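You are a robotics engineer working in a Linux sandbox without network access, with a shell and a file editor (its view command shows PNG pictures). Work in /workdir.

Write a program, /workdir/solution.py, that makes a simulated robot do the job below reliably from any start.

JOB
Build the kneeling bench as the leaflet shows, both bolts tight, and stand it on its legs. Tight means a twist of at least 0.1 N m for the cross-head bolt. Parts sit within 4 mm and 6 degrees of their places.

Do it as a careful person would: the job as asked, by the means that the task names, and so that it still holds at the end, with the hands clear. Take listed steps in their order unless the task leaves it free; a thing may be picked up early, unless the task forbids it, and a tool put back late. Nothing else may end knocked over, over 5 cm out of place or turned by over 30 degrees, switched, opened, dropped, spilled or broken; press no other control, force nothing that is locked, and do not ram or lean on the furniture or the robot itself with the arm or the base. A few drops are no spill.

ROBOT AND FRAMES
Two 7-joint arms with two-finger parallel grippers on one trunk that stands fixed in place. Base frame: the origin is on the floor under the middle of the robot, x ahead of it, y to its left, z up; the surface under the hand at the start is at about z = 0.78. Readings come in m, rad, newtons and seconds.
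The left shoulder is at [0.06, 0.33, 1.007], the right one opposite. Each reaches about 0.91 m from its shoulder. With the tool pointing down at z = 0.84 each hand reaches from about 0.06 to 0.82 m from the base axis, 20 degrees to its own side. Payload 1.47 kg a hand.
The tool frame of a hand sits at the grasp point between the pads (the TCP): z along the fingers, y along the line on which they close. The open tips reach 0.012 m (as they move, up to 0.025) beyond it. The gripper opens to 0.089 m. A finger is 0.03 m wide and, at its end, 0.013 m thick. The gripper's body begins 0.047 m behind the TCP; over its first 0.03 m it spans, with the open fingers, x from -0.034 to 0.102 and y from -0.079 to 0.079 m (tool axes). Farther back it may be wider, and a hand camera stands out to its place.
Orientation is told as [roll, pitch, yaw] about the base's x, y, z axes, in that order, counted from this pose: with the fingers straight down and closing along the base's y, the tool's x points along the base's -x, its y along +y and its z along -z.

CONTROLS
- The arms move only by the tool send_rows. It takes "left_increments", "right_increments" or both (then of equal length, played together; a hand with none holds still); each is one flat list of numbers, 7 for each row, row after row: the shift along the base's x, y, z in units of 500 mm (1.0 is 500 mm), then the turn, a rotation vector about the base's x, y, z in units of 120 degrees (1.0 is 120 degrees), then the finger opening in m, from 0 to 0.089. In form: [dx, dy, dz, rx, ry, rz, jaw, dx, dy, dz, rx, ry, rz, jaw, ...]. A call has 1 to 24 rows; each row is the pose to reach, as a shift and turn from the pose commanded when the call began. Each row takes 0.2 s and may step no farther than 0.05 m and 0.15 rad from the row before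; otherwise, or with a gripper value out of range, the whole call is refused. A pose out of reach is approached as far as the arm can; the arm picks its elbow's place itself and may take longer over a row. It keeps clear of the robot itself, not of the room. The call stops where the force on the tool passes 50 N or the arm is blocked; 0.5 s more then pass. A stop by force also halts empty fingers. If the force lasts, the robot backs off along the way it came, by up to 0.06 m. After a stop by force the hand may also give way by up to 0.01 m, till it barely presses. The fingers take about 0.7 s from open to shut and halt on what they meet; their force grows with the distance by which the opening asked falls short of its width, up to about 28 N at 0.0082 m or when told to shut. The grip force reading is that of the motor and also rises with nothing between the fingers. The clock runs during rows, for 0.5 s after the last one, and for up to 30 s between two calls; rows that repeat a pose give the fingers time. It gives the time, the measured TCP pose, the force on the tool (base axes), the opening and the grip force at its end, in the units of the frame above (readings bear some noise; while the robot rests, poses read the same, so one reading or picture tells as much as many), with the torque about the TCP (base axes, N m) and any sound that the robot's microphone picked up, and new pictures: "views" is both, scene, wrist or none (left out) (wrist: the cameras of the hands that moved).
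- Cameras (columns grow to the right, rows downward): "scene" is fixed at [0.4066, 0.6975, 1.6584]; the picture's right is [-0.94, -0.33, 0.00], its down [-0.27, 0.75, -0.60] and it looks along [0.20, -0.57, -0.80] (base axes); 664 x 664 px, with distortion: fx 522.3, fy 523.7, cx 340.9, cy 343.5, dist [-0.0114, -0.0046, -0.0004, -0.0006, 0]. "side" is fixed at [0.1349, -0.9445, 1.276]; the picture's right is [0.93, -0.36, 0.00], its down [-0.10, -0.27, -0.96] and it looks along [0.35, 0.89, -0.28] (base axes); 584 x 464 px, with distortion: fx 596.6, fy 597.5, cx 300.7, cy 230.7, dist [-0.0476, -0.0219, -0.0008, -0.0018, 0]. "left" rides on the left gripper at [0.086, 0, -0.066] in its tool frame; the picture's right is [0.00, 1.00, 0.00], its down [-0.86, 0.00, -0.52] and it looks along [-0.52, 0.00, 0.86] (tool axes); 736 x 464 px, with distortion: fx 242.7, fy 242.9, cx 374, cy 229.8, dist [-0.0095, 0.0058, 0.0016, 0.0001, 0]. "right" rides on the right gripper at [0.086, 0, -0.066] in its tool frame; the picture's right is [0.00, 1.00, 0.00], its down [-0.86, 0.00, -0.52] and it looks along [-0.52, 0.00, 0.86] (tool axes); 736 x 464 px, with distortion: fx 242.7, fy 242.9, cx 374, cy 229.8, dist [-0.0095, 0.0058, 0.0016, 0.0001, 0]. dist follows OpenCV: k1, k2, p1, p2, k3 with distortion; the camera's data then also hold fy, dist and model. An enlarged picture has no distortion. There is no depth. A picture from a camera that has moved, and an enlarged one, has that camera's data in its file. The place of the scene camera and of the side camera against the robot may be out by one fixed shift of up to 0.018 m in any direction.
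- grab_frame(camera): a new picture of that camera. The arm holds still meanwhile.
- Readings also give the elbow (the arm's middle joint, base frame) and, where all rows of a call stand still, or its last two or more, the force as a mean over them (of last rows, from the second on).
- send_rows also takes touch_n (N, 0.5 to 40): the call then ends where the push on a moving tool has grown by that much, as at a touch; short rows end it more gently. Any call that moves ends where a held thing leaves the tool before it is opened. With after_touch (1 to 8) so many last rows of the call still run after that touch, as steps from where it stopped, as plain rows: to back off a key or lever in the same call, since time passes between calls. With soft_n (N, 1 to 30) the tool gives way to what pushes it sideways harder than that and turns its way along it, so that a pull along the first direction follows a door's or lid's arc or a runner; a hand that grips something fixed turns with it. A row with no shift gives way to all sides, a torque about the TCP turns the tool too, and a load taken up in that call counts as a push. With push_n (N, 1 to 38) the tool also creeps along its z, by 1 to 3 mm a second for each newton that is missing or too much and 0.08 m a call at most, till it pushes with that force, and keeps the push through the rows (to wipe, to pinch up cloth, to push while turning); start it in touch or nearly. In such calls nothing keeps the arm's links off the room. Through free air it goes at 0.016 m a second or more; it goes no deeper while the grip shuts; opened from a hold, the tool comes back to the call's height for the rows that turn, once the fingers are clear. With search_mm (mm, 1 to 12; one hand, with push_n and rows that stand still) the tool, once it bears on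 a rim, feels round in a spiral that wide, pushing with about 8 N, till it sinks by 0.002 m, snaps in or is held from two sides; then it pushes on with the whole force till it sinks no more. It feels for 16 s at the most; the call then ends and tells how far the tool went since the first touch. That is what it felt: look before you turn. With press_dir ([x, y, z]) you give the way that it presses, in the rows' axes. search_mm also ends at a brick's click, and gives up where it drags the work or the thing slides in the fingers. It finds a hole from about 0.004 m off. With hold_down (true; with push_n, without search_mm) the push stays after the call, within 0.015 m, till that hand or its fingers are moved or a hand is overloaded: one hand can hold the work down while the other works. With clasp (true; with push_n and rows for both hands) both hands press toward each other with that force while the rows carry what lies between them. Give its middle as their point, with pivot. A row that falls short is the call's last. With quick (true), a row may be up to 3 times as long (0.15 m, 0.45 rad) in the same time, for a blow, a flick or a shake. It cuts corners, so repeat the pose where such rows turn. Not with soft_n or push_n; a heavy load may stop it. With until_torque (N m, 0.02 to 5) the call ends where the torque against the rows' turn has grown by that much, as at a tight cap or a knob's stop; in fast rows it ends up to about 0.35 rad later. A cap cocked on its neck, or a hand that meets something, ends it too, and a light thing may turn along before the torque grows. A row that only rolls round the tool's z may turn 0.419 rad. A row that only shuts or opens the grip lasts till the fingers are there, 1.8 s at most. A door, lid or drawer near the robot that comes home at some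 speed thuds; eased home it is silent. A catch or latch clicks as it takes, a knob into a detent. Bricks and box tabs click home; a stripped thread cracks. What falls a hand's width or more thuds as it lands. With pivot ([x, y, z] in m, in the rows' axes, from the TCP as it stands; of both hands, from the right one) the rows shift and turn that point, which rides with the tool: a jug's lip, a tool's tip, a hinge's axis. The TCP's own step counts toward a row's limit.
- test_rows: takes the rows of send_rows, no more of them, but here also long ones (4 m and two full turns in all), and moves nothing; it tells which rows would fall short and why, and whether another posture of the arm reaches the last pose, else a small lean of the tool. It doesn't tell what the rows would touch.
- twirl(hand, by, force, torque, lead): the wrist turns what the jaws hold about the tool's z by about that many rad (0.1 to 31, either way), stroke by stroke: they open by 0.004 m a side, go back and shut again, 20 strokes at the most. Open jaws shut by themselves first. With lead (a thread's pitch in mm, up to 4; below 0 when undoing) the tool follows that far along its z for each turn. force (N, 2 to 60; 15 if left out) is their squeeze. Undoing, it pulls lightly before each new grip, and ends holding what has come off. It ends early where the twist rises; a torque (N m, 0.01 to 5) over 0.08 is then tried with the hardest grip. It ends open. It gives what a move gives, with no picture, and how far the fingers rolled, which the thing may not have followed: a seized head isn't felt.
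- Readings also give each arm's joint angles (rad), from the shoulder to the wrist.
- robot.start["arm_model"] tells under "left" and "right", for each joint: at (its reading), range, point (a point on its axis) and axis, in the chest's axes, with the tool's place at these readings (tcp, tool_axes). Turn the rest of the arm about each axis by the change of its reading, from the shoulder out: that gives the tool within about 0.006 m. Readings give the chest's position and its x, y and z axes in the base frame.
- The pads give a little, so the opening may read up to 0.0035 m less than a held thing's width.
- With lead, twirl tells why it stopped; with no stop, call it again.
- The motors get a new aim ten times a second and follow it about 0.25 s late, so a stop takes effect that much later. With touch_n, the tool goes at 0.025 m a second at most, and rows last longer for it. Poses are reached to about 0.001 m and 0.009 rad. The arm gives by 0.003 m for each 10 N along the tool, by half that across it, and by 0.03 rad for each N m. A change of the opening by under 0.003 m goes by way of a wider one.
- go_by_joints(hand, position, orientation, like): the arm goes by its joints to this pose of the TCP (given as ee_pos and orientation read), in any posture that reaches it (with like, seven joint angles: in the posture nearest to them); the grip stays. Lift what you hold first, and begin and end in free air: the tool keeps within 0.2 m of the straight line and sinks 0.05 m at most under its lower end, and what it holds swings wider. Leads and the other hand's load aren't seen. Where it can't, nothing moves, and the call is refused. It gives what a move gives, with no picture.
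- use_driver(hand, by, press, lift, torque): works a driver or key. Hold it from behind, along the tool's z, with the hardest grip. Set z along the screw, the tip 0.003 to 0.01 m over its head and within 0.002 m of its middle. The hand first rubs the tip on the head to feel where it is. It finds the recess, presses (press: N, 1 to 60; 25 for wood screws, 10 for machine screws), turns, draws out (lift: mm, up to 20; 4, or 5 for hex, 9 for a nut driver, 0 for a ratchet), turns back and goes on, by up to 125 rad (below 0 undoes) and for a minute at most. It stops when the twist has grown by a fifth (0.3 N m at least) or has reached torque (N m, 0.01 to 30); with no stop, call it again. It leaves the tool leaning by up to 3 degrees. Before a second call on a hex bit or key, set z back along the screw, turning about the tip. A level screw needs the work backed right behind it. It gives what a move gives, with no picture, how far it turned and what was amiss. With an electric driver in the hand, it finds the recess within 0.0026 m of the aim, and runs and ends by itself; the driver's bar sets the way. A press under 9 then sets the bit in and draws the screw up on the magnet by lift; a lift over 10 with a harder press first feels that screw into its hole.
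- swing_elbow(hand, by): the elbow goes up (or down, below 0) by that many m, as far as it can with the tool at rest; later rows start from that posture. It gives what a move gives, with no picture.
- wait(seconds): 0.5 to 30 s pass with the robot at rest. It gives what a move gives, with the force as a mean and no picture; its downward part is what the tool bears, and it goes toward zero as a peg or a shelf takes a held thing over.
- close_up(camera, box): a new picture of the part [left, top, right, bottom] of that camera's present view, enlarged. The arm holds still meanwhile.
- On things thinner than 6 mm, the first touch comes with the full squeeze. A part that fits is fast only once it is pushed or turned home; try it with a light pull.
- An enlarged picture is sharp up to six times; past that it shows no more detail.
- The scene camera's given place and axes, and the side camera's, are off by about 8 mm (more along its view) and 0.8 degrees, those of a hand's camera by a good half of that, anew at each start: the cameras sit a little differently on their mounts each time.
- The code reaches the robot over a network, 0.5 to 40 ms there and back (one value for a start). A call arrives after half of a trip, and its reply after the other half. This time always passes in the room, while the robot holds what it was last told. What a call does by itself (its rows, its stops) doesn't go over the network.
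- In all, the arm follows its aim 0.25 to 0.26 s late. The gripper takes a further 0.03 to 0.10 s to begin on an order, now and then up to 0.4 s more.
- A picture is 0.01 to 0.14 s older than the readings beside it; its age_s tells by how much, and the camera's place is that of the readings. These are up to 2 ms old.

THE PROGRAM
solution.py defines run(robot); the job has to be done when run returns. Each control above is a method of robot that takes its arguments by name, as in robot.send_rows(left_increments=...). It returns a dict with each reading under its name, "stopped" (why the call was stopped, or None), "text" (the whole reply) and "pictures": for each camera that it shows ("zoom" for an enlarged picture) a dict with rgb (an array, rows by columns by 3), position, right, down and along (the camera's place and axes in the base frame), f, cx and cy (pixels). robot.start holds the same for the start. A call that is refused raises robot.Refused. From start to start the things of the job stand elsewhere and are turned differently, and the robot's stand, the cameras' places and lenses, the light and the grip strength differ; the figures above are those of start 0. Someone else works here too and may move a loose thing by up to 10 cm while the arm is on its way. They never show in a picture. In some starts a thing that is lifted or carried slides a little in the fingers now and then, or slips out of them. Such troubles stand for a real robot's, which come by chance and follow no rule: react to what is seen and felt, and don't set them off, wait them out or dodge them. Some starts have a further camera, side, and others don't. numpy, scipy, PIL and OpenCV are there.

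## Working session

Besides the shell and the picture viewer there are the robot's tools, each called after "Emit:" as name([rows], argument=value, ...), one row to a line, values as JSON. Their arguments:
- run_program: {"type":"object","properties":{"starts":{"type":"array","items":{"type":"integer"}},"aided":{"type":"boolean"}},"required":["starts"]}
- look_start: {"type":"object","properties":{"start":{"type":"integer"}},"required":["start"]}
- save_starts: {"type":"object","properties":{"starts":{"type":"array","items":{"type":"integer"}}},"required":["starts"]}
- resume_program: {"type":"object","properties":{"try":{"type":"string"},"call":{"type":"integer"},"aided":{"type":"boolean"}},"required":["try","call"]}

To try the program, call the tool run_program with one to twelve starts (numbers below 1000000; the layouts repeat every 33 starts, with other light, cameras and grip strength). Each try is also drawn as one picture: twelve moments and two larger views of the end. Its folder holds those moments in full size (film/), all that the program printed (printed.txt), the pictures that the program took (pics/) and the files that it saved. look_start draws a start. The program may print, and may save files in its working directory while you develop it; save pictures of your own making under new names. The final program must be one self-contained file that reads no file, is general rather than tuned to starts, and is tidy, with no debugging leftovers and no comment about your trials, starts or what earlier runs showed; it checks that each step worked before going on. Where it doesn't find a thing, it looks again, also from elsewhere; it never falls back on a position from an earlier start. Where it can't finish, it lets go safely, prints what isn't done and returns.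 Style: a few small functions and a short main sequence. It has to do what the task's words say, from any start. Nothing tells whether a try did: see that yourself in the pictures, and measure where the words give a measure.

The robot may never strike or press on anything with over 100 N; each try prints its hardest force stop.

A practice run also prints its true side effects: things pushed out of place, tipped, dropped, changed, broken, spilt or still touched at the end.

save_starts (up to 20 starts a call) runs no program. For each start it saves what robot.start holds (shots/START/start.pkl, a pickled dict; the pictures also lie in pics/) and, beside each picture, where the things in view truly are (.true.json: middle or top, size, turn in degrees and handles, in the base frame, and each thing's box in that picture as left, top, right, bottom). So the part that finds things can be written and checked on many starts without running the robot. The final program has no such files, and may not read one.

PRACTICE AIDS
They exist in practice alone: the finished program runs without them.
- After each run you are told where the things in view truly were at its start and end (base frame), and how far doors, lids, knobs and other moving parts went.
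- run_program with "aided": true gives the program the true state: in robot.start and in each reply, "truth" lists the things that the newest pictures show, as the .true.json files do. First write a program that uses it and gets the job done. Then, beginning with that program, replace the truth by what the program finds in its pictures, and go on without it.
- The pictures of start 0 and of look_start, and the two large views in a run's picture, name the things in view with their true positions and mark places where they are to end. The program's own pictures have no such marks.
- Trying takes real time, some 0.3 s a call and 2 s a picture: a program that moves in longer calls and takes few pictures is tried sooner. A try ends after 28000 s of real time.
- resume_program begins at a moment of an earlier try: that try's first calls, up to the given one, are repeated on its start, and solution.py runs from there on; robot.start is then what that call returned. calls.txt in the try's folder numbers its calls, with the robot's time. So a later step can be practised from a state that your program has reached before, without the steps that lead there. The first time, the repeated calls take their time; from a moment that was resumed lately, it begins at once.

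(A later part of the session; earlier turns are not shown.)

```bash
cd /workdir; cat src/d_plan.py src/e_fit.py
```

```text
# ---------------------------------------------------------------- choosing grips and ways

TRAVEL, CARRY = 1.05, TABLE + 0.04
Grip = namedtuple("Grip", "pose cost width jaw")
Plan = namedtuple("Plan", "cost hand grip ways")


def pinch(point, yaw, lean, width, jaw, aside=0.0, frame=Pose()):
    """A grip whose lowest fingertip corner is level with a point that lies aside in the pads."""
    tool = tool_down((0, 0, 0), yaw, lean)
    rise = FINGER_HALF * abs(np.sin(lean)) + aside * np.sin(lean)
    return Grip(frame @ (tool + (point + UP * rise - tool @ [aside, 0, FINGERTIP])), 8 * lean ** 2, width, jaw)


def strain(hand, poses, jaw, obstacles):
    """How awkward some poses are for a hand; infinite if one is out of reach or touches something."""
    reach = np.array([hand.spare_reach(pose) for pose in poses])
    roll = np.abs([hand.roll(pose) for pose in poses])
    if reach.min() < 0.005 or roll.max() > 2.7:
        return np.inf
    free = gaps(np.concatenate([hand.boxes(pose, jaw) for pose in poses]), obstacles)
    if free.min() < 0.0015:
        return np.inf
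    return (0.02 / reach.min()) ** 2 + (roll.max() / 2.3) ** 4 + np.sum((0.008 / free) ** 2)


def best_ways(hand, part, grip, stations, budget=np.inf):
    """One way (a list of the part's poses) from each station, such that a grip suits them all; after their cost."""
    others, chains = hand.obstacles(part), [(0.0, [], None)]
    for station in stations:
        longer = []
        for way in station:
            poses = [pose @ grip.pose for pose in way]
            own = 0 if poses[0].near(hand.pose, 1e-6) else strain(hand, poses, grip.jaw, others)
            yaw = hand.roll(poses[0]) + heading(hand.wrist(poses[0]))
            longer.append(min(((cost + own + (0.1 * (yaw - last) ** 2 if ways else 0), ways + [way], yaw)
                               for cost, ways, last in chains), key=first))
        chains = [chain for chain in longer if chain[0] < budget]
        if not chains:
            return np.inf, None
    return min(chains, key=first)[:2]


def choose(rig, part, grips, rise, *stations, source=None):
    """The hand and grip that serve best to take a part and then at all stations, each of which offers several ways."""
    hands, starts = rig.hands, upright_ways(part, source or part.pose, rise)
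    if part.carrier and not source:
        starts = starts[:1]
        if not part.fitted:
            hands, starts = [part.carrier], [[part.pose]]
            grips = [Grip(part.local.inv, 0, part.carrier.opening, part.carrier.wide)]
    best = Plan(np.inf, None, None, None)
    for grip, hand in itertools.product(sorted(grips, key=lambda grip: grip.cost), hands):
        if grip.cost < best.cost:
            extra, ways = best_ways(hand, part, grip, (starts, *stations), best.cost - grip.cost)
            if ways:
                best = Plan(grip.cost + extra, hand, grip, ways)
    return best


def upright_ways(part, pose, rise):
    return [[alike, alike + UP * rise / 2, alike + UP * rise] for alike in part.alike(pose)]


def crowding(rig, part, pose):
    """How close a part would come to other things in a pose; infinite if it would touch them."""
    free = gaps(placed(part.kind.boxes, pose), rig.boxes(part))
    return np.sum((0.01 / free) ** 2) if free.min() > 0.005 else np.inf


def detours():
    """Ways round things, cheapest first: extra height, a midpoint's shift, the turn's share on reaching and leaving it."""
    sides = [np.zeros(3)] + [far * flat(yaw=k * np.pi / 4).x for far in (0.08, 0.16, 0.26, 0.36) for k in range(8)]
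    shares = {(0.5, 0.5): 0, (0, 0): 0.03, (1, 1): 0.03, (0, 1): 0.08}
    options = itertools.product((0, 0.015, 0.035, 0.06, 0.1, 0.14, 0.175, 0.23), sides, shares)
    return sorted(options, key=lambda option: 2.5 * option[0] + length(option[1]) + shares[option[2]])


def route(hand, goal):
    """Poses that take a hand to a goal, in reach and clear of all things, with its load over the table."""
    rig, start = hand.rig, hand.pose
    load, obstacles = rig.riders(hand), hand.obstacles(hand)

    def room(pose):
        carried = placed(load, pose)
        free = gaps(np.concatenate([hand.boxes(pose, hand.jaw), carried]), obstacles)
        if not len(load):
            return free
        return np.r_[free, gaps(carried, TRUNK), 0.07 - (rig.front.inv @ carried[0, 0])[1]]

    if len(load):
        hanging = placed(load, start)
        floor = CARRY + start.p[2] - (hanging[:, 0, 2] - np.abs(hanging[:, 1:, 2]).sum(1)).min()
    else:
        floor = TRAVEL if length((goal.p - start.p)[:2]) > 0.12 else max(start.p[2], goal.p[2])
    at_ends = np.minimum(room(start), room(goal)) - 0.002
    spin, speed = hand.spin_to(goal), 0.12 if len(load) else 0.22
    swing = turn_vector(goal.R @ (turn(UP * spin) @ start.R).T)
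    for margin, (rise, side, shares) in itertools.product((0.018, 0.008), detours()):
        over, onto = (hand.drawn_in(end.at_height(max(end.p[2], floor + rise)), 0.004) for end in (start, goal))
        middle = [hand.drawn_in(Pose((over.p + onto.p) / 2 + side, turn(share * swing) @ turn(UP * share * spin) @ start.R))
                  for share in shares]
        stops, spins = [start, over, *middle, onto, goal], spin * np.diff([0, 0, *shares, 1, 1])
        poses = [pose for a, b, part in zip(stops, stops[1:], spins) if not a.near(b, 1e-4)
                 for pose in glide(a, b, speed, part)]
        mixed = [pose for k in (3, 1, 5, 0, 2, 4) for pose in poses[k::6]]
        if all(hand.spare_reach(pose) > 0 and np.all(room(pose) >= np.minimum(margin, at_ends)) for pose in mixed):
            return poses
    raise Trouble(f"no free way for the {hand.side} hand")


def fly(hand, goal):
    """Follow a route in stretches with the elbow up, where it is clear of the table and close to the body."""
    poses = route(hand, goal)
    summit = len(poses) - np.argmax([round(pose.p[2], 3) for pose in poses[::-1]] or [0])
    stops = sorted({*np.linspace(0, summit, summit // 11 + 2).astype(int), len(poses)})
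    for start, end in zip(stops, stops[1:]):
        hand.raise_elbow()
        hand.follow(poses[start:end])


def park(hand):
    if not hand.held and not hand.pose.near(hand.rest, 0.03):
        fly(hand, hand.rest)


def travel(hand, goal):
    park(hand.other)
    fly(hand, goal)

# ---------------------------------------------------------------- fitting a thing's outline to pictures

BY_CHANCE, SURE = 0.25, 0.45


def silhouette(view, part, motion, blockers):
    """The visible points of a part's outline and marks once it is moved, with the directions that lead out."""
    looks, pose = part.kind.looks, motion @ part.pose
    points, tangents, *faces = placed(looks.edges, pose).transpose(1, 0, 2)
    rays = unit(points - view.camera.p)
    outward = unit(cross(tangents, rays))
    outward *= np.sign((outward * (faces[0] + faces[1])).sum(1))[:, None]
    keep = (faces[0] * rays).sum(1) * (faces[1] * rays).sum(1) < 0
    points, outward = (points + looks.rounding * outward)[keep], outward[keep]
    marks, tangents, normals, _ = placed(looks.marks, pose).transpose(1, 0, 2)
    rays = unit(marks - view.camera.p)
    keep = (normals * rays).sum(1) < -0.2
    points, outward = np.r_[points, marks[keep]], np.r_[outward, unit(cross(tangents, rays))[keep]]
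    keep = view.shows(points, blockers)
    return points[keep], outward[keep]


def edge_profiles(view, points, outward, reach, tone):
    """How much each place on lines across the outline looks like an edge (of a tone, if given); with the steps."""
    steps = np.maximum(reach / 44, 0.6 * length(points - view.camera.p) / view.f[0])
    lines = points[:, None] + (steps[:, None] * np.arange(-48, 49))[..., None] * outward[:, None]
    colours = np.exp(view.sample(view.colours, lines))
    drop = np.nan_to_num(ndimage.correlate1d(colours, [0.2, 0.4, 0.4, 0, -0.4, -0.4, -0.2], axis=1)
                         / ndimage.correlate1d(colours, np.ones(17) / 17, axis=1))
    contrast = length(drop) / 0.2
    if tone is None:
        return contrast / (0.6 + contrast) * np.square(contrast / (ndimage.maximum_filter1d(contrast, 7) + 1e-9)), steps
    return 0.6 * (drop @ tone) / (1 + np.abs(drop @ tone)) + 0.4 * contrast / (1 + contrast), steps


@functools.lru_cache
def trial_moves(count):
    """Trial weights for so many motions: none, each motion by itself, and a fixed scatter of mixtures."""
    single = (np.linspace(-1, 1, 16)[:, None, None] * np.eye(count)).reshape(-1, count)
    scatter = np.random.default_rng(0).uniform(-1, 1, (400 * count, count))
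    return np.concatenate([np.zeros((1, count)), single, scatter, scatter[::3] / 2])


def fit(rig, views, parts, motions, pivot, rounds=9, toned=False):
    """Move parts together until their outlines lie on edges in the pictures; gives motion, match and points seen.

    Each row of motions is the farthest shift and turn (about a pivot) to try in one direction."""
    motion, trials = Pose(), trial_moves(len(motions))
    for scale in 0.62 ** np.arange(rounds):
        score, count = np.zeros(len(trials)), 0
        for view, part in itertools.product(views, parts):
            others = [placed(other.boxes, motion) if other in parts else other.boxes
                      for other in rig.parts[1:] if other is not part]
            points, outward = silhouette(view, part, motion, np.concatenate(others + [np.zeros((0, 4, 3))]))
            if len(points):
                slopes = scale * np.c_[outward, cross(points - motion @ pivot, outward)] @ motions.T
                tone = part.kind.looks.tone if toned else None
                table, steps = edge_profiles(view, points, outward, np.abs(slopes).sum(1), tone)
                slack = np.median(np.maximum(np.abs(slopes).sum(1) / 7, 0.0004) / steps)
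                table = ndimage.gaussian_filter1d(ndimage.maximum_filter1d(table, 1 + 2 * int(slack)), 0.3 + slack / 2)
                places = (trials @ (slopes / steps[:, None]).T + 48 + 97 * np.arange(len(points))).astype(np.float32)
                whole, table = places.astype(int), table.ravel()
                score += (table[whole] + (places - whole) * (table[whole + 1] - table[whole])).sum(1)
                count += len(points)
        best = np.argmax(score - 0.002 * count * scale * length(trials))
        step = scale * trials[best] @ motions
        motion = motion.turned(step[3:], motion @ pivot) + step[:3]
    return motion, score[best] / (count + 10), count


def shifts(*vectors):
    return np.c_[vectors, np.zeros((len(vectors), 3))]


def turns(*vectors):
    return np.c_[np.zeros((len(vectors), 3)), vectors]


def level_motions(reach, spin):
    return np.r_[shifts(X * reach, Y * reach), turns(UP * spin)]


def all_motions(reach, swing):
    return np.r_[shifts(*np.eye(3) * reach), turns(*np.eye(3) * swing)]


def grid(frame, half, step):
    """Points on a frame's x-y plane, with rows along x."""
    xs, ys = (np.arange(-round(h / step), round(h / step) + 1) * step for h in np.broadcast_to(half, 2))
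    return frame.p + xs[:, None, None] * frame.x + ys[None, :, None] * frame.y


def edge_field(views, points, tone, blockers):
    """What the views show on a level grid: the tone, its fall and the contrast's axis (as complex numbers)."""
    field, seen = np.zeros((3, *points.shape[:2]), np.complex64), 1
    for view in views:
        colours = view.sample(view.colours, points)
        shown = view.shows(points[::3, ::3], blockers).repeat(3, 0).repeat(3, 1)
        colours[~shown[:len(points), :points.shape[1]]] = np.nan
        falls = np.gradient(cv2.GaussianBlur(colours, (5, 5), 0.9), axis=(0, 1))
        fall = -3 * np.nan_to_num(falls[0] + 1j * falls[1])
        toned, contrast = fall @ tone, np.square(fall / 0.2).sum(2)
        excess = np.nan_to_num(colours @ tone - view.table_tone(tone))
        field += [np.clip(np.minimum(excess - 0.5, 8 - excess), 0, 1),
                  0.6 * toned / (1 + np.abs(toned)), 0.4 * contrast / (1 + np.abs(contrast))]
        seen = seen + ~np.isnan(colours[..., 0])
    return field / seen


def top_rim(part):
    """The height of the rim of a part's top face, and as complex numbers its points and their ways outward."""
    points, tangents, *faces = placed(part.kind.looks.edges, part.pose).transpose(1, 0, 2)
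    keep = (faces[0][:, 2] > 0.3) != (faces[1][:, 2] > 0.3)
    outward = unit(cross(tangents, UP))
    outward *= np.sign((outward * (faces[0] + faces[1])).sum(1))[:, None]
    places = points + part.kind.looks.rounding * outward - part.middle
    return points[keep, 2].mean(), places[keep] @ [1, 1j, 0], outward[keep] @ [1, 1j, 0]


def guesses(rig, views, part, area, half, count):
    """The likeliest poses for a part, shifted and turned about the vertical within an area."""
    height, rim, outward = top_rim(part)
    step = np.clip(min(np.abs(rim).max() / 6, np.abs(rim).min() / 2), 0.0015, 0.004)
    pad = int(np.abs(rim).max() / step) + 5
    points = grid(area.at_height(height), np.add(half, pad * step), step)
    field = edge_field(views, points, part.kind.looks.tone, rig.boxes(part)[1:])
    field = ndimage.gaussian_filter(np.array([field[0].real, *field[1:].real, *field[1:].imag]), (0, 0.8, 0.8))
    points, best, best_yaw = points[pad:-pad, pad:-pad], -1.0, 0.0

    def shifted(layers, place):
        i, j = (pad + round(value / step) for value in (place.real, place.imag))
        return layers[..., i:i + points.shape[0], j:j + points.shape[1]]

    for yaw in np.arange(-np.pi / 2, np.pi / 2, 1.5 / (pad - 2)) if np.ptp(np.abs(rim)) > step else [0]:
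        spin, score = np.exp(1j * (yaw - heading(area.x))), 0
        for way in np.unique(np.round(outward, 1)):
            ways = np.array([way * spin, (way * spin) ** 2])
            response = np.tensordot(np.float32([*ways.real, *ways.imag]), field[1:], 1)
            score = score + sum(shifted(response, place * spin) for place in rim[np.round(outward, 1) == way])
        inside, outside = (np.mean([shifted(field[0], place * spin) for place in places[::3]], axis=0)
                           for places in (0.6 * rim, rim + 3 * step * outward))
        score *= np.maximum(inside - 0.7 * outside, 0)
        best, best_yaw = np.maximum(best, score), np.where(score > best, yaw, best_yaw)
    peaks = np.argwhere(best == ndimage.maximum_filter(best, 7))
    peaks = sorted(map(tuple, peaks), key=lambda peak: -best[peak])[:count]
    return [(best[peak] / len(rim), part.pose.turned(UP * best_yaw[peak], part.middle) + at_height(points[peak] - part.middle, 0))
            for peak in peaks]


def with_riders(rig, part):
    return [part] + [other for other in rig.parts if other.carrier is part and other.kind is not SHAFT]


def refit(rig, views, part, motions, rounds=9, toned=False):
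    """Fit a part, with all that rides on it, and leave it there; gives the match."""
    motion, match, _ = fit(rig, views, with_riders(rig, part), motions, part.middle, rounds, toned)
    part.put(motion @ part.pose, part.carrier)
    return match


def likeliest(rig, views, part, starts, pivot=None):
    """Fit a part from several starts (a pose, motions and a handicap) and leave it in the best; gives match and number."""
    fits = []
    for number, (pose, motions, handicap) in enumerate(starts):
        part.put(pose, part.carrier)
        motion, match, count = fit(rig, views, with_riders(rig, part), motions, part.middle if pivot is None else pivot)
        fits.append(((match - handicap - BY_CHANCE) * np.sqrt(count), match, number, motion @ pose))
    _, match, number, pose = max(fits, key=first)
    part.put(pose, part.carrier)
    return match, number


def search(rig, views, part, rests, area, half):
    """Put a part where the views show it best, resting in one of some ways within an area; true if it is there."""
    found = [(0.0, part.pose)]
    others = np.concatenate([other.boxes for other in rig.parts if other.kind.looks and not other.goes_with(part)]
                            + [np.zeros((0, 4, 3))])
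    for rest in rests:
        part.put(rest)
        for score, guess in guesses(rig, views, part, area, half, 5):
            for yaw in (0, np.pi) if part.kind.turns % 2 or abs(rest.z[2]) < 0.5 else (0,):
                part.put(guess.turned(UP * yaw, guess @ part.kind.boxes[0][0]))
                match = refit(rig, views, part, level_motions(0.01, 0.012 / part.size), 5, toned=True)
                if np.all(gaps(part.boxes, others) > -0.006):
                    found.append((match * np.cbrt(score), part.pose))
    part.put(max(found, key=first)[1])
    match = refit(rig, views, part, level_motions(0.005, 0.008 / part.size), toned=True)
    return len(found) > 1 and match > part.kind.looks.least
```

```bash
cd /workdir; cat src/f_sight.py
```

```text
# ---------------------------------------------------------------- finding things

CELL = 0.0002


def ring_mean(image, outer, inner=0.0):
    """For each cell of a patch, the mean over a ring round it."""
    n = int(outer / CELL) + 2
    r = np.hypot(*np.mgrid[-n:n + 1, -n:n + 1])
    weights = np.clip(outer / CELL - r + 0.5, 0, 1) * (np.clip(r - inner / CELL + 0.5, 0, 1) if inner else 1)
    return cv2.filter2D(image, -1, (weights / weights.sum()).astype(np.float32))


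def peak(score, near, reach):
    """The point within reach, to a fraction of a cell, at which a patch round a point is greatest; and that value."""
    rim = len(score) // 2 - round(reach / CELL)
    i, j = np.add(np.unravel_index(np.argmax(score[rim:-rim, rim:-rim]), np.array(score.shape) - 2 * rim), rim)
    fine = [0.5 * (a - c) / min(a - 2 * b + c, -1e-9) for a, b, c in (score[i - 1:i + 2, j], score[i, j - 1:j + 2])]
    return near + [*((np.array([i, j]) + np.clip(fine, -1, 1) - len(score) // 2) * CELL), 0], score[i, j]


def patch(view, near, reach):
    """The colours on a level grid round a point."""
    colours = view.sample(view.rgb.astype(np.float32), grid(flat(near), reach + 0.009, CELL))
    return np.where(np.isnan(colours), np.median(view.rgb, axis=(0, 1)).astype(np.float32), colours)


def find_insert(view, near, reach):
    """A brass ring round a dark hole, within reach of a point; gives the point and the match."""
    red, green, blue = patch(view, near, reach).transpose(2, 0, 1)
    light, yellow = np.log(red + green + blue + 30), (green - blue) / (red + 20)
    ring = ring_mean(yellow, 0.0064, 0.0048) - ring_mean(yellow, 0.0080, 0.0064)
    dark = ring_mean(light, 0.0062, 0.0042) - ring_mean(light, 0.0027)
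    return peak(ring * np.clip(dark, 0, 0.6) / 0.6, near, reach)


def find_head(view, near):
    """The bright steel rim of a bolt's head close to a point; gives the point and the match."""
    steel = np.log(patch(view, near, 0.012) + 6) @ np.float32([-1, 0, 2])
    return peak(ring_mean(steel, 0.0051, 0.0036) - ring_mean(steel, 0.0067, 0.0051), near, 0.012)


def find_hole(view, near):
    """The dark hole in the tool block close to a point; gives the point and the match."""
    light = np.log(patch(view, near, 0.02).sum(2) + 30)
    return peak(ring_mean(light, 0.0075, 0.005) - ring_mean(light, 0.004), near, 0.02)


def agreed(views, finder, near, least):
    """Where several views agree on a feature, close to a point and at its height."""
    points = [point for view in views for point, match in [finder(view, near)] if match > least]
    if len(points) < 2 or np.ptp(points, axis=0).max() > 0.006:
        raise Trouble("the place for the driver's tip is not to be seen")
    return np.mean(points, axis=0)


def look_down(rig, point):
    """A wide and an enlarged picture of the table round a point, by the hand that has a load or else the nearer one."""
    hand = min(rig.hands, key=lambda hand: length(point - hand.shoulder) - bool(hand.held))
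    tool = tool_down(at_height(point, 1.15), heading(point - hand.shoulder), 0.54)
    if hand.held:
        tool = Pose(at_height(point, 1.19), hand.pose.R)
    tool = hand.drawn_in(tool + -0.04 * at_height(tool.x, 0), 0.03)
    if strain(hand, [tool], hand.jaw, hand.obstacles(hand)) < np.inf:
        travel(hand, tool)
    return [hand.look(), hand.look(at_height(point, TABLE) + 0.04 * unit(at_height(hand.pose.x, 0)), 0.2)]


def find(rig, views, part, rests, area, half):
    """Search an area for a part, with more pictures from other places for as long as it does not show."""
    for spot in ((0, 0), (0.5, 0.3), (-0.5, 0.3), (0.4, -0.4), (-0.4, -0.4), None):
        if search(rig, views, part, rests, area, half):
            return
        if spot:
            views += look_down(rig, area @ [*np.multiply(spot, half), 0])
    raise Trouble(f"the {part.kind.name} is not to be seen")


def see_inserts(hand, reach):
    """The view, the place on the seat and the point in the room of each insert that the hand sees."""
    seat, seen = hand.rig.seat, []
    for insert in INSERTS:
        view = hand.look(seat.pose @ insert, 0.025)
        point, match = find_insert(view, seat.pose @ insert, reach)
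        blockers = np.concatenate([part.boxes for part in hand.rig.parts if part is not seat])
        if match > 0.03 and view.shows(point + 0.008 * np.array([X, -X, Y, -Y]), blockers).all():
            seen.append((view, insert, point))
    return seen


def calibrate(hand):
    """Find how the hand's camera sits on its mount, and the seat, from several views of the two inserts."""
    seat, seen = hand.rig.seat, []

    def errors(x):
        pose = flat([x[6], x[7], SEAT_TOP + x[9]], x[8])
        for view, _, _ in seen:
            view.adjust(x[:6])
        misses = [1000 * (view.pixels(pose @ insert) - pixel) / view.f for view, insert, pixel in seen]
        return np.r_[np.ravel(misses), 1500 * x[9], 100 * x[:3], 70 * x[3:6]]

    for along, height, yaw in ((0.15, 0.27, 0), (-0.15, 0.27, 0), (0, 0.25, -1.3 * hand.sign),
                               (0, 0.05, -1.35), (0, 0.05, 1.35)):
        pose = tool_down(seat.pose @ [along * hand.sign, 0, height], heading(-seat.pose.y) + yaw)
        if height < 0.1 and strain(hand, [pose], OPEN, hand.rig.boxes()) == np.inf:
            continue
        travel(hand, hand.drawn_in(pose))
        seen += [(view, insert, view.pixels(point)) for view, insert, point in see_inserts(hand, 0.022)]
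        if len(seen) < 2:
            raise Trouble("the seat's inserts are not to be seen")
        start = np.r_[hand.fix, seat.pose.p[:2], heading(seat.pose.x), 0]
        result = least_squares(errors, start, x_scale=0.001, loss="soft_l1", f_scale=2.0)
        hand.fix = result.x[:6]
        seat.put(flat([*result.x[6:8], SEAT_TOP], result.x[8]))


def find_seat(rig):
    views = [hand.look() for hand in rig.hands]
    for hand in rig.hands:
        hand.move(hand.drawn_in(hand.pose.at_height(max(hand.pose.p[2], 1.1))))
    seat = Part(SEAT, rig.front)
    find(rig, views, seat, [seat.pose], rig.front, (0.45, 0.25))
    rig.parts.append(seat)
    rig.front = seat.pose
    for hand in rig.hands[::-1]:
        calibrate(hand)


def survey(rig):
    """Find all the other things, which stand behind and beside the seat."""
    spots = ((0.38, 0.0), (0.28, -0.2), (0.14, -0.2), (0.03, -0.12), (-0.16, -0.15))
    views = [view for spot in spots for view in look_down(rig, rig.front @ [*spot, 0])]
    for kind, height in ((MAT, TABLE), (POWER_DRIVER, DRIVER_TIP), (DRIVER, DRIVER_TIP), (LEG, LEG_FOOT), (LEG, LEG_FOOT),
                         (BAR, TABLE + 0.009), (BOLT, TABLE + 0.039), (BOLT, TABLE + 0.039)):
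        part = Part(kind, flat(UP * height))
        find(rig, views, part, [part.pose], rig.front @ Pose([0.1, -0.2, 0]), (0.45, 0.32))
        rig.parts.append(part)
    left, right = sorted((leg.pose.p for leg in rig.all(LEG)), key=lambda point: -point @ rig.front.x)
    driver, beside = rig.one(DRIVER), rig.one(POWER_DRIVER).pose.p
    rig.parts += [Part(HOLDER, flat(at_height(left + 0.06 * unit(right - left), TABLE), heading(right - left))),
                  Part(TOOL_BLOCK, flat(at_height((driver.pose.p + beside) / 2, TABLE), heading(beside - driver.pose.p))),
                  Part(SHAFT, driver.pose)]
    rig.one(SHAFT).put(driver.pose, driver)
    rig.driver_home = driver.pose


# ---------------------------------------------------------------- keeping track of things

def belongs(rig, part):
    """Whether a part is where the leaflet puts it on the seat; for the bar, at least through one leg."""
    local = rig.seat.pose.inv @ part.pose
    if part.kind is LEG:
        foot = np.array([LEG.lead, np.negative(LEG.lead)])
        return any(length(local @ foot - foot - slot).max() < 0.007 for slot in SLOTS) and local.z[2] > 0.98
    if part.kind is BAR and abs(local.x[0]) > 0.98:
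        to_legs = (SLOTS[:, 0] - local.p[0]) / local.x[0]
        return any(abs(far) < 0.19 and length((local @ (far * X) - UP * MORTISE)[1:]) < 0.009 for far in to_legs)
    return part.kind is BOLT and length(local.p - INSERTS - UP * 0.035).min() < 0.007 and local.z[2] > 0.95


def find_in_bench(rig, views, part, reach, least):
    """Try the poses that a part can keep in the bench, within reach of its last place; true if it is in one."""
    seat, before = rig.seat, part.pose
    nests = [seat.pose @ nest for nest in part.kind.nests if length(seat.pose @ nest.p - before.p) < reach]
    play = np.r_[shifts(seat.pose.x * (0.007 if part.kind is BAR else 0.002), seat.pose.y * 0.002), turns(UP * 0.015)]
    doubt = lambda nest: 0.2 * (part.kind is BOLT and part.fitted and abs(nest.p[2] - before.p[2]) > 0.007)
    match, number = likeliest(rig, views, part, [(nest, play, doubt(nest)) for nest in nests or [before]])
    if match < least:
        part.put(before, part.carrier)
    else:
        part.put(nests[number] if nests and part.kind is LEG else part.pose)
        part.put(part.pose, seat if belongs(rig, part) else None)
    return match >= least


def locate(rig, part, views=()):
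    """Find a part that has left its place, however it has come to rest nearby."""
    part.lost, area = True, flat(part.middle, heading(rig.front.x))
    views = [*views, *(view for side in (0.07, -0.07) for view in look_down(rig, area @ (side * X)))]
    if not (part.kind.nests and find_in_bench(rig, views, part, 0.1, SURE + 0.08)):
        rests = [flat(yaw=heading(part.pose.x)) @ rest for rest in part.kind.rests]
        find(rig, views, part, [part.pose] + rests, area, 0.2)
        if part.kind is not SEAT:
            likeliest(rig, views, part, [(part.pose, level_motions(0.003, 0.003 / part.size), 0),
                                         (part.pose, all_motions(0.015, 0.02 / part.size), 0.05)])
        part.put(part.pose, rig.seat if belongs(rig, part) else None)
    part.lost = False


def sight(hand, part):
    """Check the place of a part from above its grip."""
    views = [hand.look(), hand.look(corners_of(part.boxes), 0.02)]
    spin = 0 if part.kind.turns > 4 and part.pose.z[2] > 0.9 else min(0.2, 0.014 / part.size)
    if refit(hand.rig, views, part, level_motions(0.012, spin), 10) < SURE:
        locate(hand.rig, part, views)


def sight_held(hand):
    """See whether the held part has slid down or turned between the pads."""
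    part, tool = hand.held, hand.pose
    (across, down, pitch), before, pads, up = part.kind.slip, part.pose, tool @ (0.012 * UP), way_up(tool)
    views = [hand.look(), hand.look(before @ [part.kind.lead, np.multiply(part.kind.lead, (1, -1, 1))], 0.04)]
    play = np.r_[shifts(tool.y * 0.002), turns(tool.x * 0.015, tool.z * 0.015)]
    step = min(pitch, 0.007 / length(before @ part.kind.lead - pads))
    slips = np.r_[shifts(up * down, cross(tool.y, up) * across), turns(tool.y * step), play / 3]
    doubt = 0.09 if part.kind is LEG or part.kind is BOLT else 0.02  # these two show little of their pitch
    starts = [(before, play, 0), (before, np.r_[slips[:1], play / 2], 0.03)]
    starts += [(before.turned(tool.y * k * step, pads), slips, doubt) for k in range(-int(pitch / step), int(pitch / step) + 1)]
    match, slid = likeliest(hand.rig, views, part, starts, pads)
    motion = part.pose @ before.inv if slid else Pose()
    shift, swing = motion @ pads - pads, turn_vector(motion.R) @ tool.y
    part.put(before.turned(tool.y * swing, pads) + (shift - (shift @ tool.y) * tool.y), hand)
    if match < 0.38:
        part.lost = True
        raise Trouble(f"the {part.kind.name} has turned in the fingers")


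def seat_stays(hand):
    """Whether the seat still looks best where it is thought to be."""
    rig, views = hand.rig, [hand.look()]
    here, near = (fit(rig, views, [rig.seat] + rig.fitted(LEG), level_motions(reach, 5 * reach), rig.seat.middle)[1]
                  for reach in (0.001, 0.012))
    return here > max(near - 0.04, SURE - 0.05)


def sight_seat(hand, views):
    """Check the seat's place by its outline and, where they show, by its inserts."""
    rig, seat = hand.rig, hand.rig.seat
    motion, match, _ = fit(rig, views, [seat] + rig.fitted(LEG), level_motions(0.01, 0.05), seat.middle, 10)
    if match < SURE:
        return locate(rig, seat, views)
    seat.put(motion @ seat.pose)
    seen = see_inserts(hand, 0.005)
    if len(seen) == 2:
        seat.put(flat(at_height((seen[0][2] + seen[1][2]) / 2, SEAT_TOP), heading(seen[1][2] - seen[0][2])))
    elif seen:
        seat.put(seat.pose + (seen[0][2] - seat.pose @ seen[0][1]))


def inspect(hand, kind=None):
    """Look the work over from above: where the seat is, and whether the parts of a kind sit as they should."""
    rig, seat = hand.rig, hand.rig.seat
    for _ in range(3):
        before = seat.pose
        tool = tool_down(before @ [0.02 * hand.sign, 0.03, 0.27], heading(-before.y), 0.25)
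        travel(hand, hand.drawn_in(Pose(tool.p + UP * 0.07, hand.pose.R) if hand.held else tool))
        views = [hand.look(), hand.look(before @ (INSERTS + UP * 0.03), 0.03)]
        sight_seat(hand, views)
        if seat.pose.near(before, 0.012):
            break
    for part in rig.fitted(kind):
        if not find_in_bench(rig, views, part, 0.04, SURE):
            locate(rig, part, views)


def sight_tip(hand):
    """Find the held driver's shiny tip against three different grounds; gives the pictures, which also show what is below."""
    rig, driver, tool, views = hand.rig, hand.held, hand.pose, []
    for side in (-0.038, 0.038, 0):
        hand.move(hand.drawn_in(tool + (side * tool.y - 0.012 * at_height(tool.x, 0)), 0.002))
        views.append(hand.look(driver.pose @ [0.01 * UP, -0.03 * UP], 0.045))
    riding = [copy.copy(views[-1]) for _ in views]
    for rider, view in zip(riding, views):
        rider.colours = view.colours
    motion, match, _ = fit(rig, riding, rig.all(SHAFT), turns(tool.y * 0.05, tool.x * 0.02), hand.pose.p)
    if match > SURE:
        driver.put(motion @ driver.pose, hand)
    return views
```

```bash
cd /workdir; cat src/g_steps.py
```

```text
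# ---------------------------------------------------------------- picking up and putting in

def approach(rig, part, plan_for, rise):
    """Bring the best hand over a part, looking again until the part is where it was thought to be."""
    for _ in range(5):
        plan = plan_for()
        if plan.hand is None:
            raise Trouble(f"no hand can get at the {part.kind.name}")
        if plan.hand is part.carrier:
            return plan
        expected, tool = plan.ways[0][0], plan.ways[0][0] @ plan.grip.pose
        part.put(expected, part.carrier)
        plan.hand.jaw = plan.grip.jaw
        travel(plan.hand, tool + way_up(tool) * rise)
        above = plan.hand.pose
        if not part.fitted:
            sight(plan.hand, part)
        if part.pose.near(expected, 0.008) and plan.hand.pose.near(above, 0.002):
            return plan
    raise Trouble(f"the {part.kind.name} does not stay in its place")


def close_on(hand, part, grip):
    """Go down to a grip and shut the fingers, which centre the part between them."""
    goal, hand.wide = part.pose @ grip.pose, grip.jaw
    up = way_up(goal)
    hand.settle(goal + up * (up @ (hand.pose.p - goal.p)))
    if hand.move(goal + up * 0.002, 0.025, touch_n=6):
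        raise Trouble(f"the fingers met something above the {part.kind.name}")
    hand.settle(goal)
    hand.grip(0)
    if not -0.004 < hand.opening - grip.width < 0.003:
        raise Trouble(f"the fingers did not close on the {part.kind.name}")
    error = goal.p - hand.pose.p
    part.put(hand.pose @ grip.pose.inv + (error - (error @ goal.y) * goal.y), hand)


def pick(rig, part, plan_for, rise, lift):
    plan = approach(rig, part, plan_for, rise)
    if part.fitted:
        raise Trouble(f"the {part.kind.name} is in the bench already")
    if not part.carrier:
        close_on(plan.hand, part, plan.grip)
        plan.hand.shift(UP * lift, 0.05)
    sight_held(plan.hand)
    return plan


def bring(hand, place):
    """Carry the held part to a place in the seat's frame, and check both the seat and the hold once more there."""
    seat = hand.rig.seat
    travel(hand, seat.pose @ place @ hand.held.local.inv)
    if not seat_stays(hand):
        inspect(hand)
        travel(hand, seat.pose @ place @ hand.held.local.inv)
    sight_held(hand)


def insert(hand, goal, way, depth, offsets, force, firm):
    """Feel the held part into an opening that begins so deep before a goal; on the rim, try a little aside."""
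    part, lead = hand.held, hand.held.kind.lead
    to_go = lambda: (goal @ lead - part.pose @ lead) @ way
    if hand.move((goal + -way * (depth + 0.003)) @ part.local.inv, 0.025, part.pose @ lead, touch_n=2 * force):
        raise Trouble(f"the {part.kind.name} met something early")
    for offset in offsets:
        before = goal + (offset - way * (depth + 0.003))
        hand.settle(before @ part.local.inv, before @ lead)
        hand.shift(way * (to_go() - depth + 0.0075), 0.015, touch_n=force)
        if to_go() < depth - 0.0045:
            hand.shift(way * (to_go() + 0.001), 0.025, touch_n=firm)
            if to_go() < max(0.004, 0.15 * depth):
                return
        hand.shift(way * (to_go() - depth - 0.003))
    raise Trouble(f"the {part.kind.name} does not go in")


def let_go(hand, pose, carrier, retreat):
    """Open the fingers on a part that now rests in a pose, and draw them away."""
    part = hand.held
    hand.grip(hand.wide)
    part.put(pose, carrier)
    hand.shift(retreat)


def relay(rig, part, grips, spots, plan_from):
    """Set a part down on the seat, at the spot from which it can best be taken anew."""
    seat = rig.seat
    plan_to = lambda spot: choose(rig, part, grips, 0.06, upright_ways(part, seat.pose @ spot, 0.05))

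    def cost(spot):
        total = crowding(rig, part, seat.pose @ spot + UP * 0.012)
        for plan in (plan_to, lambda spot: plan_from(seat.pose @ spot)):
            total += plan(spot).cost if total < np.inf else 0
        return total

    spot = min(spots, key=cost)
    plan = pick(rig, part, lambda: plan_to(spot), 0.06, 0.03)
    hand, spot = plan.hand, seat.pose.inv @ plan.ways[1][0]
    bring(hand, spot + UP * 0.025)
    hand.move((seat.pose @ spot + -UP * 0.006) @ part.local.inv, 0.025, touch_n=3)
    let_go(hand, seat.pose @ spot, None, -0.05 * hand.pose.z)


def around(a, b, count):
    """Offsets in steps of two vectors, nearest first."""
    steps = sorted(itertools.product(range(-3, 4), repeat=2), key=lambda step: np.hypot(step[0], 1.1 * step[1]))
    return [i * a + j * b for i, j in steps[:1] + steps[:count]]


def moves(rig, kind, places, plan_for):
    """Parts of a kind with their places on the seat, one pair after the other until all are fitted."""
    for _ in range(6):
        parts = [part for part in rig.all(kind) if not part.fitted]
        free = [place for place in places if all(length(place - part.local.p) > 0.03 for part in rig.fitted(kind))]
        if not parts:
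            return
        cost = {(i, j): min(plan_for(part, place).cost, 1e3) for i, part in enumerate(parts) for j, place in enumerate(free)}
        pairs = min((list(enumerate(order)) for order in itertools.permutations(range(len(free)), len(parts))),
                    key=lambda pairs: sum(map(cost.get, pairs)))
        i, j = min(pairs, key=lambda pair: (not parts[pair[0]].carrier, parts[pair[0]].pose.z[2] > 0.9, cost[pair]))
        yield parts[i], free[j]
    raise Trouble(f"a {kind.name} does not stay in its place")


# ---------------------------------------------------------------- the legs

def corner_grip(side, yaw, lean):
    """A slanting grip over one of the leg's top corners, which also suits a leg that stands on its side."""
    tool = tool_down((0, 0.065 * side, 0.165 - 0.009 * side), yaw, -side * np.sign(yaw) * lean)
    return Grip(tool + 0.03 * tool.z, 8 * lean ** 2, 0.018, 0.04)


ACROSS = (np.pi / 2, -np.pi / 2)
LEG_GRIPS = ([pinch(UP * depth, yaw, lean, 0.018, 0.04) for yaw in ACROSS
              for depth, lean in ((0.117, 0), (0.12, 0.15), (0.124, 0.3), (0.12, -0.15), (0.124, -0.3), (0.13, 0.45))]
             + [corner_grip(side, yaw, lean) for side in (-1, 1) for yaw in ACROSS for lean in (0.65, 0.8, 0.95)])
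MORTISE_GRIPS = [pinch(-0.005 * UP, yaw, way * np.pi / 4, 0.022, 0.029, -way * FINGER_HALF,
                       Pose(0.011 * UP, turn(Y * face))) for face in ACROSS for yaw in ACROSS for way in (-1, 1)]


def lower_leg(hand, goal):
    """Feel one corner of the tipped leg into its slot, draw it to the slot's end and let the other corner follow."""
    leg, tip = hand.held, goal.x * 0.08
    tipped = (goal + (0.005 * UP - 0.007 * goal.y)).turned(-tip, goal @ LEG.lead)
    insert(hand, tipped, -UP, 0.007, [k * 0.0006 * goal.x for k in (0, 1, -1, 0, 2, -2, 3, -3)], 3.5, 5)
    hand.shift(0.011 * goal.y, 0.015, touch_n=2.5)
    corner = leg.pose @ LEG.lead
    if not hand.move(leg.pose.turned(tip, corner) @ leg.local.inv, 0.025, corner, touch_n=3.5):
        hand.shift(UP * (goal.p[2] - leg.pose.p[2]), 0.015, touch_n=3.5)
    hand.grip(0.025)


def set_legs(rig):
    """Both legs go into their slots with the tall edge away from the robot; one that lies flat is first set on edge."""
    seat = rig.seat
    plan_for = lambda leg, slot, source=None: choose(rig, leg, LEG_GRIPS, 0.075,
                                                     upright_ways(leg, seat.pose @ Pose(slot), 0.075), source=source)
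    on_edge = [flat([x, 0, 0.065], yaw) @ Pose(R=turn(X * side)) @ Pose(-0.08 * UP)
               for x in (-0.05, 0.05) for yaw in np.arange(8) * np.pi / 4 for side in ACROSS]
    for leg, slot in moves(rig, LEG, SLOTS, plan_for):
        if plan_for(leg, slot).hand is None:
            relay(rig, leg, MORTISE_GRIPS, on_edge, lambda source: plan_for(leg, slot, source))
        hand = pick(rig, leg, lambda: plan_for(leg, slot), 0.075, 0.031).hand
        bring(hand, Pose(slot + UP * 0.042))
        lower_leg(hand, seat.pose @ Pose(slot))
        let_go(hand, seat.pose @ Pose(slot), seat, UP * 0.075)
        inspect(hand, LEG)


# ---------------------------------------------------------------- the locking bar

def bar_grips(offsets, sides, leans):
    grips = [pinch(np.array([offset, 0, -0.0055]), side, lean, 0.036, 0.046)
             for offset in offsets for side in sides for lean in leans]
    return [grip._replace(cost=grip.cost + 30 * abs(grip.pose.p[0] - offsets[0])) for grip in grips]


TAIL_GRIPS = bar_grips([-0.1], [np.pi], [-0.18])


def slide_bar(hand, end, along):
    """Push the held bar along its mortise, with a new start wherever it rubs."""
    for _ in range(4):
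        if not hand.move(hand.rig.seat.pose @ in_mortise(end, along) @ hand.held.local.inv, 0.025, touch_n=2.5):
            return


def leave_bar(hand, end):
    seat = hand.rig.seat
    let_go(hand, seat.pose @ bar_rests(end, -end * (seat.pose.inv @ hand.held.pose.p)[0]), seat, UP * 0.06)
    inspect(hand, BAR)


def thread_bar(hand, end, touching):
    """Feel the held bar's nose into the mortise that it is about to touch."""
    entered = hand.rig.seat.pose @ in_mortise(end, touching + 0.014)
    sight_held(hand)
    insert(hand, entered, entered.x, 0.014, around(0.003 * UP, 0.003 * entered.y, 5), 2.5, 2.5)


def start_bar(rig):
    """Push the bar through the first leg; if no hand can do that at once, lay it across the seat first."""
    seat, bar = rig.seat, rig.one(BAR)

    def plan_for(source=None):
        lanes = [[seat.pose @ in_mortise(end, along) for along in (FIRST_LEG - 0.02, THROUGH)] for end in (-1, 1)]
        return choose(rig, bar, TAIL_GRIPS, 0.06, [lane for lane in lanes if crowding(rig, bar, lane[0]) < np.inf],
                      source=source)

    if plan_for().cost > (1e3 if bar.carrier else 8):
        relay(rig, bar, bar_grips((0, -0.04, -0.08, -0.11, -0.135), (0, np.pi), (0, 0.2, -0.2, 0.35)),
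              [flat([0, y, 0.009], yaw) for y in (0.025, 0.045) for yaw in (0.85, 1.0, 1.15, np.pi / 2, -1.0)], plan_for)
    plan = pick(rig, bar, plan_for, 0.06, 0.025)
    hand, end = plan.hand, np.sign((seat.pose.inv @ plan.ways[1][0]).p[0])
    travel(hand, plan.ways[1][0] @ bar.local.inv)
    thread_bar(hand, end, FIRST_LEG)
    slide_bar(hand, end, THROUGH)
    leave_bar(hand, end)


def draw_bar(rig):
    """One stroke that brings the threaded bar nearer to its place, by a grip between the legs where there is room."""
    seat, bar = rig.seat, rig.one(BAR)
    if bar.local.p[0] * bar.local.x[0] > 0.01:
        bar.put(bar.alike(bar.pose)[1], seat)
    end = -np.sign(bar.local.x[0])
    along = -end * bar.local.p[0]
    goal = min(along + 0.118, 0.0 if along > THROUGH - 0.005 else SECOND_LEG - 0.01)
    middle = -(along + goal) / 2
    grips = bar_grips([middle + 0.026], [np.pi], [0]) + bar_grips([middle - 0.026], [0], [0])
    if along < THROUGH - 0.04:
        goal, grips = THROUGH, TAIL_GRIPS
    plan = approach(rig, bar, lambda: choose(rig, bar, grips, 0.06, [[seat.pose @ in_mortise(end, goal)]]), 0.06)
    hand = plan.hand
    close_on(hand, bar, plan.grip)
    hand.settle(seat.pose @ in_mortise(end, along) @ bar.local.inv)
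    if along < SECOND_LEG + 0.004 < goal:
        slide_bar(hand, end, SECOND_LEG - 0.008)
        thread_bar(hand, end, SECOND_LEG)
    slide_bar(hand, end, goal)
    if goal == 0 and length(bar.pose.p - seat.pose @ in_mortise(end, goal).p) < 0.004:
        hand.settle(seat.pose @ bar_rests(end, goal) @ bar.local.inv + UP * 0.0005)
    leave_bar(hand, end)


def fit_bar(rig):
    """The bar goes through both legs until its holes lie over the inserts."""
    bar = rig.one(BAR)
    for _ in range(8):
        holes = np.sort(bar.local @ BAR_HOLES, axis=0) - INSERTS
        if rig.fitted(BOLT) or (bar.fitted and np.abs(holes[:, 0]).max() < 0.0012 and np.abs(holes[:, 1]).max() < 0.002):
            return
        (draw_bar if bar.fitted else start_bar)(rig)
    raise Trouble("the bar's holes do not come over the inserts")


# ---------------------------------------------------------------- the bolts

BOLT_GRIPS = [pinch(-0.0075 * UP, 0, lean, 0.011, 0.024, -0.018 * lean) for lean in (0, 0.15, 0.3, 0.45)]
DRIVER_GRIPS = [pinch(UP * 0.138, 0, lean, 0.028, 0.044, -0.028 * lean)
                for lean in (0, 0.15, 0.3, 0.45, -0.3, -0.45, -0.6, -0.7)]
TWIST = 0.2


def set_bolts(rig):
    """Both bolts go through the bar's holes onto the inserts."""
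    seat = rig.seat
    holes = [at_height(hole, BOLT_LOOSE) for hole in rig.one(BAR).local @ BAR_HOLES]
    plan_for = lambda bolt, hole: choose(rig, bolt, BOLT_GRIPS, 0.05, upright_ways(bolt, seat.pose @ Pose(hole), 0.05))
    for bolt, hole in moves(rig, BOLT, holes, plan_for):
        plan = pick(rig, bolt, lambda: plan_for(bolt, hole), 0.05, 0.03)
        hand, place = plan.hand, seat.pose.inv @ plan.ways[1][0]
        bring(hand, place + UP * 0.04)
        insert(hand, seat.pose @ place, -UP, 0.0295, around(0.0008 * X, 0.0008 * Y, 13), 2.5, 4)
        let_go(hand, seat.pose @ place, seat, UP * 0.05)
        inspect(hand, BOLT)


def rolling(start, goal, spin, pivot):
    """Poses that roll the tool about a pivot; a tool that only rolls about itself may take longer steps."""
    poses = glide(start, goal, 0.25, spin, pivot)
    only_rolls = all(length(a.p - b.p) < 0.0008 and length(a.z - b.z) < 0.01 for a, b in zip(poses, poses[1:]))
    return poses[::-2][::-1] if only_rolls else poses


def centre_on(hand, bolt):
    """Share between the driver and the bolt the error by which the recess has drawn the tip aside; gives that error."""
    miss = at_height(hand.held.pose.p - bolt.pose.p, 0)
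    hand.held.put(hand.held.pose + -miss / 2, hand)
    bolt.put(bolt.pose + miss / 2, bolt.carrier)
    return miss


def turn_driver(hand, bolt, angle, wait=1, **options):
    """Press the held driver on a bolt, giving way to its recess, and turn it clockwise."""
    start = hand.pose + centre_on(hand, bolt)
    poses = rolling(start, start.turned(-UP * angle, bolt.pose.p), -angle, bolt.pose.p)
    return hand.follow([start] * wait + poses + poses[-1:], push_n=12, press_dir=list(-UP), **options)


def draw_tight(hand, bolt):
    """Turn on in small steps until the twist is reached, then ease back so that the tip comes free; true if it was."""
    twist = lambda: (hand.read("moment") + cross(hand.pose.p - hand.held.pose.p, hand.read("force")))[2]
    for _ in range(8):
        if twist() < TWIST:
            turn_driver(hand, bolt, 0.07, 2)
    tight = twist() >= TWIST
    for _ in range(6):
        if twist() > 0.05:
            turn_driver(hand, bolt, -0.04, 2)
    return tight


def screw(hand, bolt, yaw):
    """Half turns with the driver, for as long as its tip stays on the bolt and the bolt sinks; true once it is tight."""
    driver, heights = hand.held, []
    over_bar = lambda: driver.pose.p[2] - SEAT_TOP - BAR_TOP
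    while len(heights) < 5 or (heights[-5] - heights[-1] > 0.0007 and len(heights) < 20):
        above = flat(bolt.pose.p + UP * 0.004, yaw) @ driver.local.inv
        hand.follow(rolling(hand.pose, above, hand.spin_to(above), driver.pose.p))
        hand.settle(above, above @ driver.local.p)
        for angle, wait in ((0.8, 4), (np.pi - 0.8, 1)):
            if turn_driver(hand, bolt, angle, wait, until_torque=0.12) and over_bar() > -0.002 and draw_tight(hand, bolt):
                return over_bar() < 0.003
            if over_bar() < 0.0003 or length((driver.pose.p - bolt.pose.p)[:2]) > 0.005:
                return False
        centre_on(hand, bolt)
        heights.append(driver.pose.p[2])
        bolt.put(bolt.pose.at_height(min(bolt.pose.p[2], heights[-1] + RECESS)), bolt.carrier)
        hand.shift(UP * 0.011, 0.06)
    return False


def feel_tip(hand, bolt):
    """Touch the bar beside a bolt with the held driver, which tells how far down its tip is."""
    driver, spot = hand.held, hand.rig.seat.pose @ [0.7 * bolt.local.p[0], 0, BAR_TOP]
    hand.shift(spot + UP * 0.02 - driver.pose.p)
    if not hand.shift(-UP * 0.03, 0.025, touch_n=3):
        raise Trouble("the driver's tip does not meet the bar")
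    driver.put(driver.pose.at_height(spot[2]), hand)
    hand.shift(UP * 0.025)
    hand.shift(bolt.pose.p + UP * 0.025 - driver.pose.p)


def drive(hand, bolt):
    """Drive a bolt until the twist is felt with its head down on the bar."""
    yaw = heading(hand.held.pose.x)
    for offset in around(0.002 * unit(at_height(hand.pose.x, 0)), 0.0018 * hand.pose.y, 5):
        feel_tip(hand, bolt)
        bolt.put(Pose(agreed(sight_tip(hand), find_head, bolt.pose.p, 0.4) + offset, bolt.pose.R), bolt.carrier)
        tight = screw(hand, bolt, yaw)
        hand.shift(UP * (bolt.pose.p[2] + 0.03 - hand.held.pose.p[2]), 0.05)
        if tight:
            return
        bring(hand, hand.rig.seat.pose.inv @ flat(bolt.pose.p + UP * 0.03, yaw))
    raise Trouble("a bolt does not draw tight")


def put_driver_back(rig):
    driver = rig.one(DRIVER)
    plan = pick(rig, driver, lambda: choose(rig, driver, DRIVER_GRIPS, 0.06, upright_ways(driver, rig.driver_home, 0.09)),
                0.06, 0.04)
    hand, home = plan.hand, plan.ways[1][0]
    travel(hand, (home + UP * 0.09) @ driver.local.inv)
    sight_held(hand)
    hole = agreed(sight_tip(hand), find_hole, home @ (0.064 * UP), 0.25)
    rig.driver_home = home = Pose(at_height(hole, DRIVER_TIP), home.R)
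    insert(hand, home, -UP, 0.064, around(0.002 * X, 0.002 * Y, 13), 3.5, 5)
    let_go(hand, home, None, UP * 0.075)
    sight(hand, driver)


def tighten(rig):
    """The hand driver draws both bolts tight and goes back into its block."""
    driver = rig.one(DRIVER)
    over = lambda bolt: [[pose @ flat(yaw=-k * np.pi / 4) for k in range(5)] for pose in driver.alike(flat(bolt.pose.p))]
    at_home = lambda: not driver.carrier and length(driver.middle - rig.driver_home @ DRIVER.boxes[0][0]) < 0.015
    if not at_home():
        put_driver_back(rig)
    loose = [bolt for bolt in rig.all(BOLT) if bolt not in rig.tight]
    loose.sort(key=lambda bolt: -length(bolt.pose.p - rig.driver_home.p))
    while loose:
        plan = pick(rig, driver, lambda: choose(rig, driver, DRIVER_GRIPS, 0.085, *map(over, loose)), 0.075, 0.085)
        bring(plan.hand, rig.seat.pose.inv @ plan.ways[1][0] + UP * 0.03)
        drive(plan.hand, loose[0])
        rig.tight.append(loose.pop(0))
    if not at_home():
        put_driver_back(rig)
    if not at_home():
        raise Trouble("the driver does not stand in its block")


# ---------------------------------------------------------------- turning the bench over

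BAR_ROLL_GRIPS = [pinch(UP * 0.0035, yaw, lean, 0.036, 0.058) for yaw in (0, np.pi) for lean in (0, 0.2, -0.2)]
EDGE_ROLL_GRIPS = [pinch(-UP * depth, yaw, lean, 0.02, 0.042, frame=Pose([0, -0.08, -0.01], turn(X * np.pi / 2)))
                   ._replace(cost=3 * lean ** 2) for yaw in (0, np.pi)
                   for depth, lean in ((0.056, 0), (0.05, 0.25), (0.05, -0.25), (0.044, 0.5), (0.044, -0.5))]


def can_follow(hand, poses):
    sparse = [poses[round(k)] for k in np.linspace(0, len(poses) - 1, 24)]
    return "every row is in reach" in hand.rig.robot.test_rows(**hand.rows(sparse))["text"]


def roll_poses(seat, shift, yaw, start, end):
    """The seat's poses from one angle to another, just clear of the table; the place shifts and turns early on."""
    base = seat.pose @ rolled(start).inv
    early = np.clip(np.linspace(0, 4, 29), 0, 1)
    angles = np.interp(np.arange(29), [4 * (length(shift) > 0), 28], [start, end])
    return [base @ flat(share * shift, share * yaw) @ rolled(angle, 0.007) for share, angle in zip(early, angles)]


def roll_options(rig, start, end, grips, back):
    """Ways to roll the bench from one angle to another that touch nothing: cost, hand, grip and where it goes."""
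    bench, others = rig.riders(rig.seat), rig.boxes(rig.seat)[1:]
    for along, across, yaw in itertools.product((0, 0.04, -0.04, 0.07), (0, -0.02, -0.04, 0.02), (0, 0.15, -0.15)):
        shift = np.array([along, across, 0])
        poses = roll_poses(rig.seat, shift, yaw, start, end)[::4]
        free = gaps(np.concatenate([placed(bench, pose) for pose in poses[1:]]), others)
        if free.min() < 0.004:
            continue
        for hand, grip in itertools.product(rig.hands, grips):
            tool = [pose @ grip.pose for pose in poses]
            tool += [tool[0] + UP * 0.08, tool[-1] @ Pose(-UP * back)]
            reach = min(hand.spare_reach(pose) for pose in tool)
            room = gaps(np.concatenate([hand.boxes(pose, 0.05) for pose in tool]), others)
            if reach > 0.005 and room.min() > 0.004:
                cost = grip.cost + (0.03 / reach) ** 2 + np.sum((0.01 / free) ** 2) + (hand.roll(tool[0]) / 2.3) ** 4
                yield cost + 12 * length(shift) + 100 * max(across, 0) + 5 * abs(yaw), hand, grip, shift, yaw


def way_out(hand, pose, back):
    """Poses that draw the open fingers back off the bench, and then up while they swing to point down."""
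    free = pose @ Pose(-UP * back)
    return glide(pose, free, 0.05) + glide(free, hand.drawn_in(tool_down(at_height(free.p, TRAVEL), tool_yaw(free))), 0.12)


def plan_roll(rig, start, end, grips, back):
    """The best way to roll the bench that the arm can follow; its ways are the seat's pose and where the bench goes."""
    for hand in rig.hands:
        park(hand)
    for cost, hand, grip, shift, yaw in sorted(roll_options(rig, start, end, grips, back), key=first)[:80]:
        hand.jaw = grip.jaw
        tool = [pose @ grip.pose for pose in roll_poses(rig.seat, shift, yaw, start, end)]
        if can_follow(hand, route(hand, tool[0] + UP * 0.08) + tool + way_out(hand, tool[-1], back + 0.015)):
            return Plan(cost, hand, grip, [[rig.seat.pose], (shift, yaw)])
    raise Trouble("no hand can turn the bench")


def roll_bench(rig, start, end, short, grips, back):
    """Lift the bench a little, roll it from one resting angle almost to the next, set it down and look at it."""
    seat = rig.seat
    _, hand, grip, (_, (shift, yaw)) = approach(rig, seat, lambda: plan_roll(rig, start, end - short, grips, back), 0.08)
    path, rests = roll_poses(seat, shift, yaw, start, end - short), seat.pose @ rolled(start).inv @ flat(shift, yaw) @ rolled(end)
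    close_on(hand, seat, grip)
    hand.settle(path[0] @ seat.local.inv)
    hand.follow([pose @ seat.local.inv for pose in path[1:]])
    hand.shift(-UP * 0.03, 0.02, touch_n=6)
    hand.grip(hand.wide)
    seat.put(rests)
    hand.follow(way_out(hand, hand.pose, back))
    views = look_down(rig, seat.middle)
    if refit(rig, views, seat, level_motions(0.025, 0.08), 11) < SURE:
        locate(rig, seat, views)


def stand_up(rig):
    """Two quarter turns toward the robot: by the bar onto its side, then by the seat's edge onto its legs."""
    for _ in range(5):
        if rig.seat.pose.z[2] > 0.5:
            roll_bench(rig, 0, ON_SIDE, 0.05, BAR_ROLL_GRIPS, 0.04)
        elif rig.seat.pose.z[2] > -0.5:
            roll_bench(rig, ON_SIDE, STANDING, 0.015, EDGE_ROLL_GRIPS, 0.065)
        else:
            return
    raise Trouble("the bench does not stay on its legs")
```

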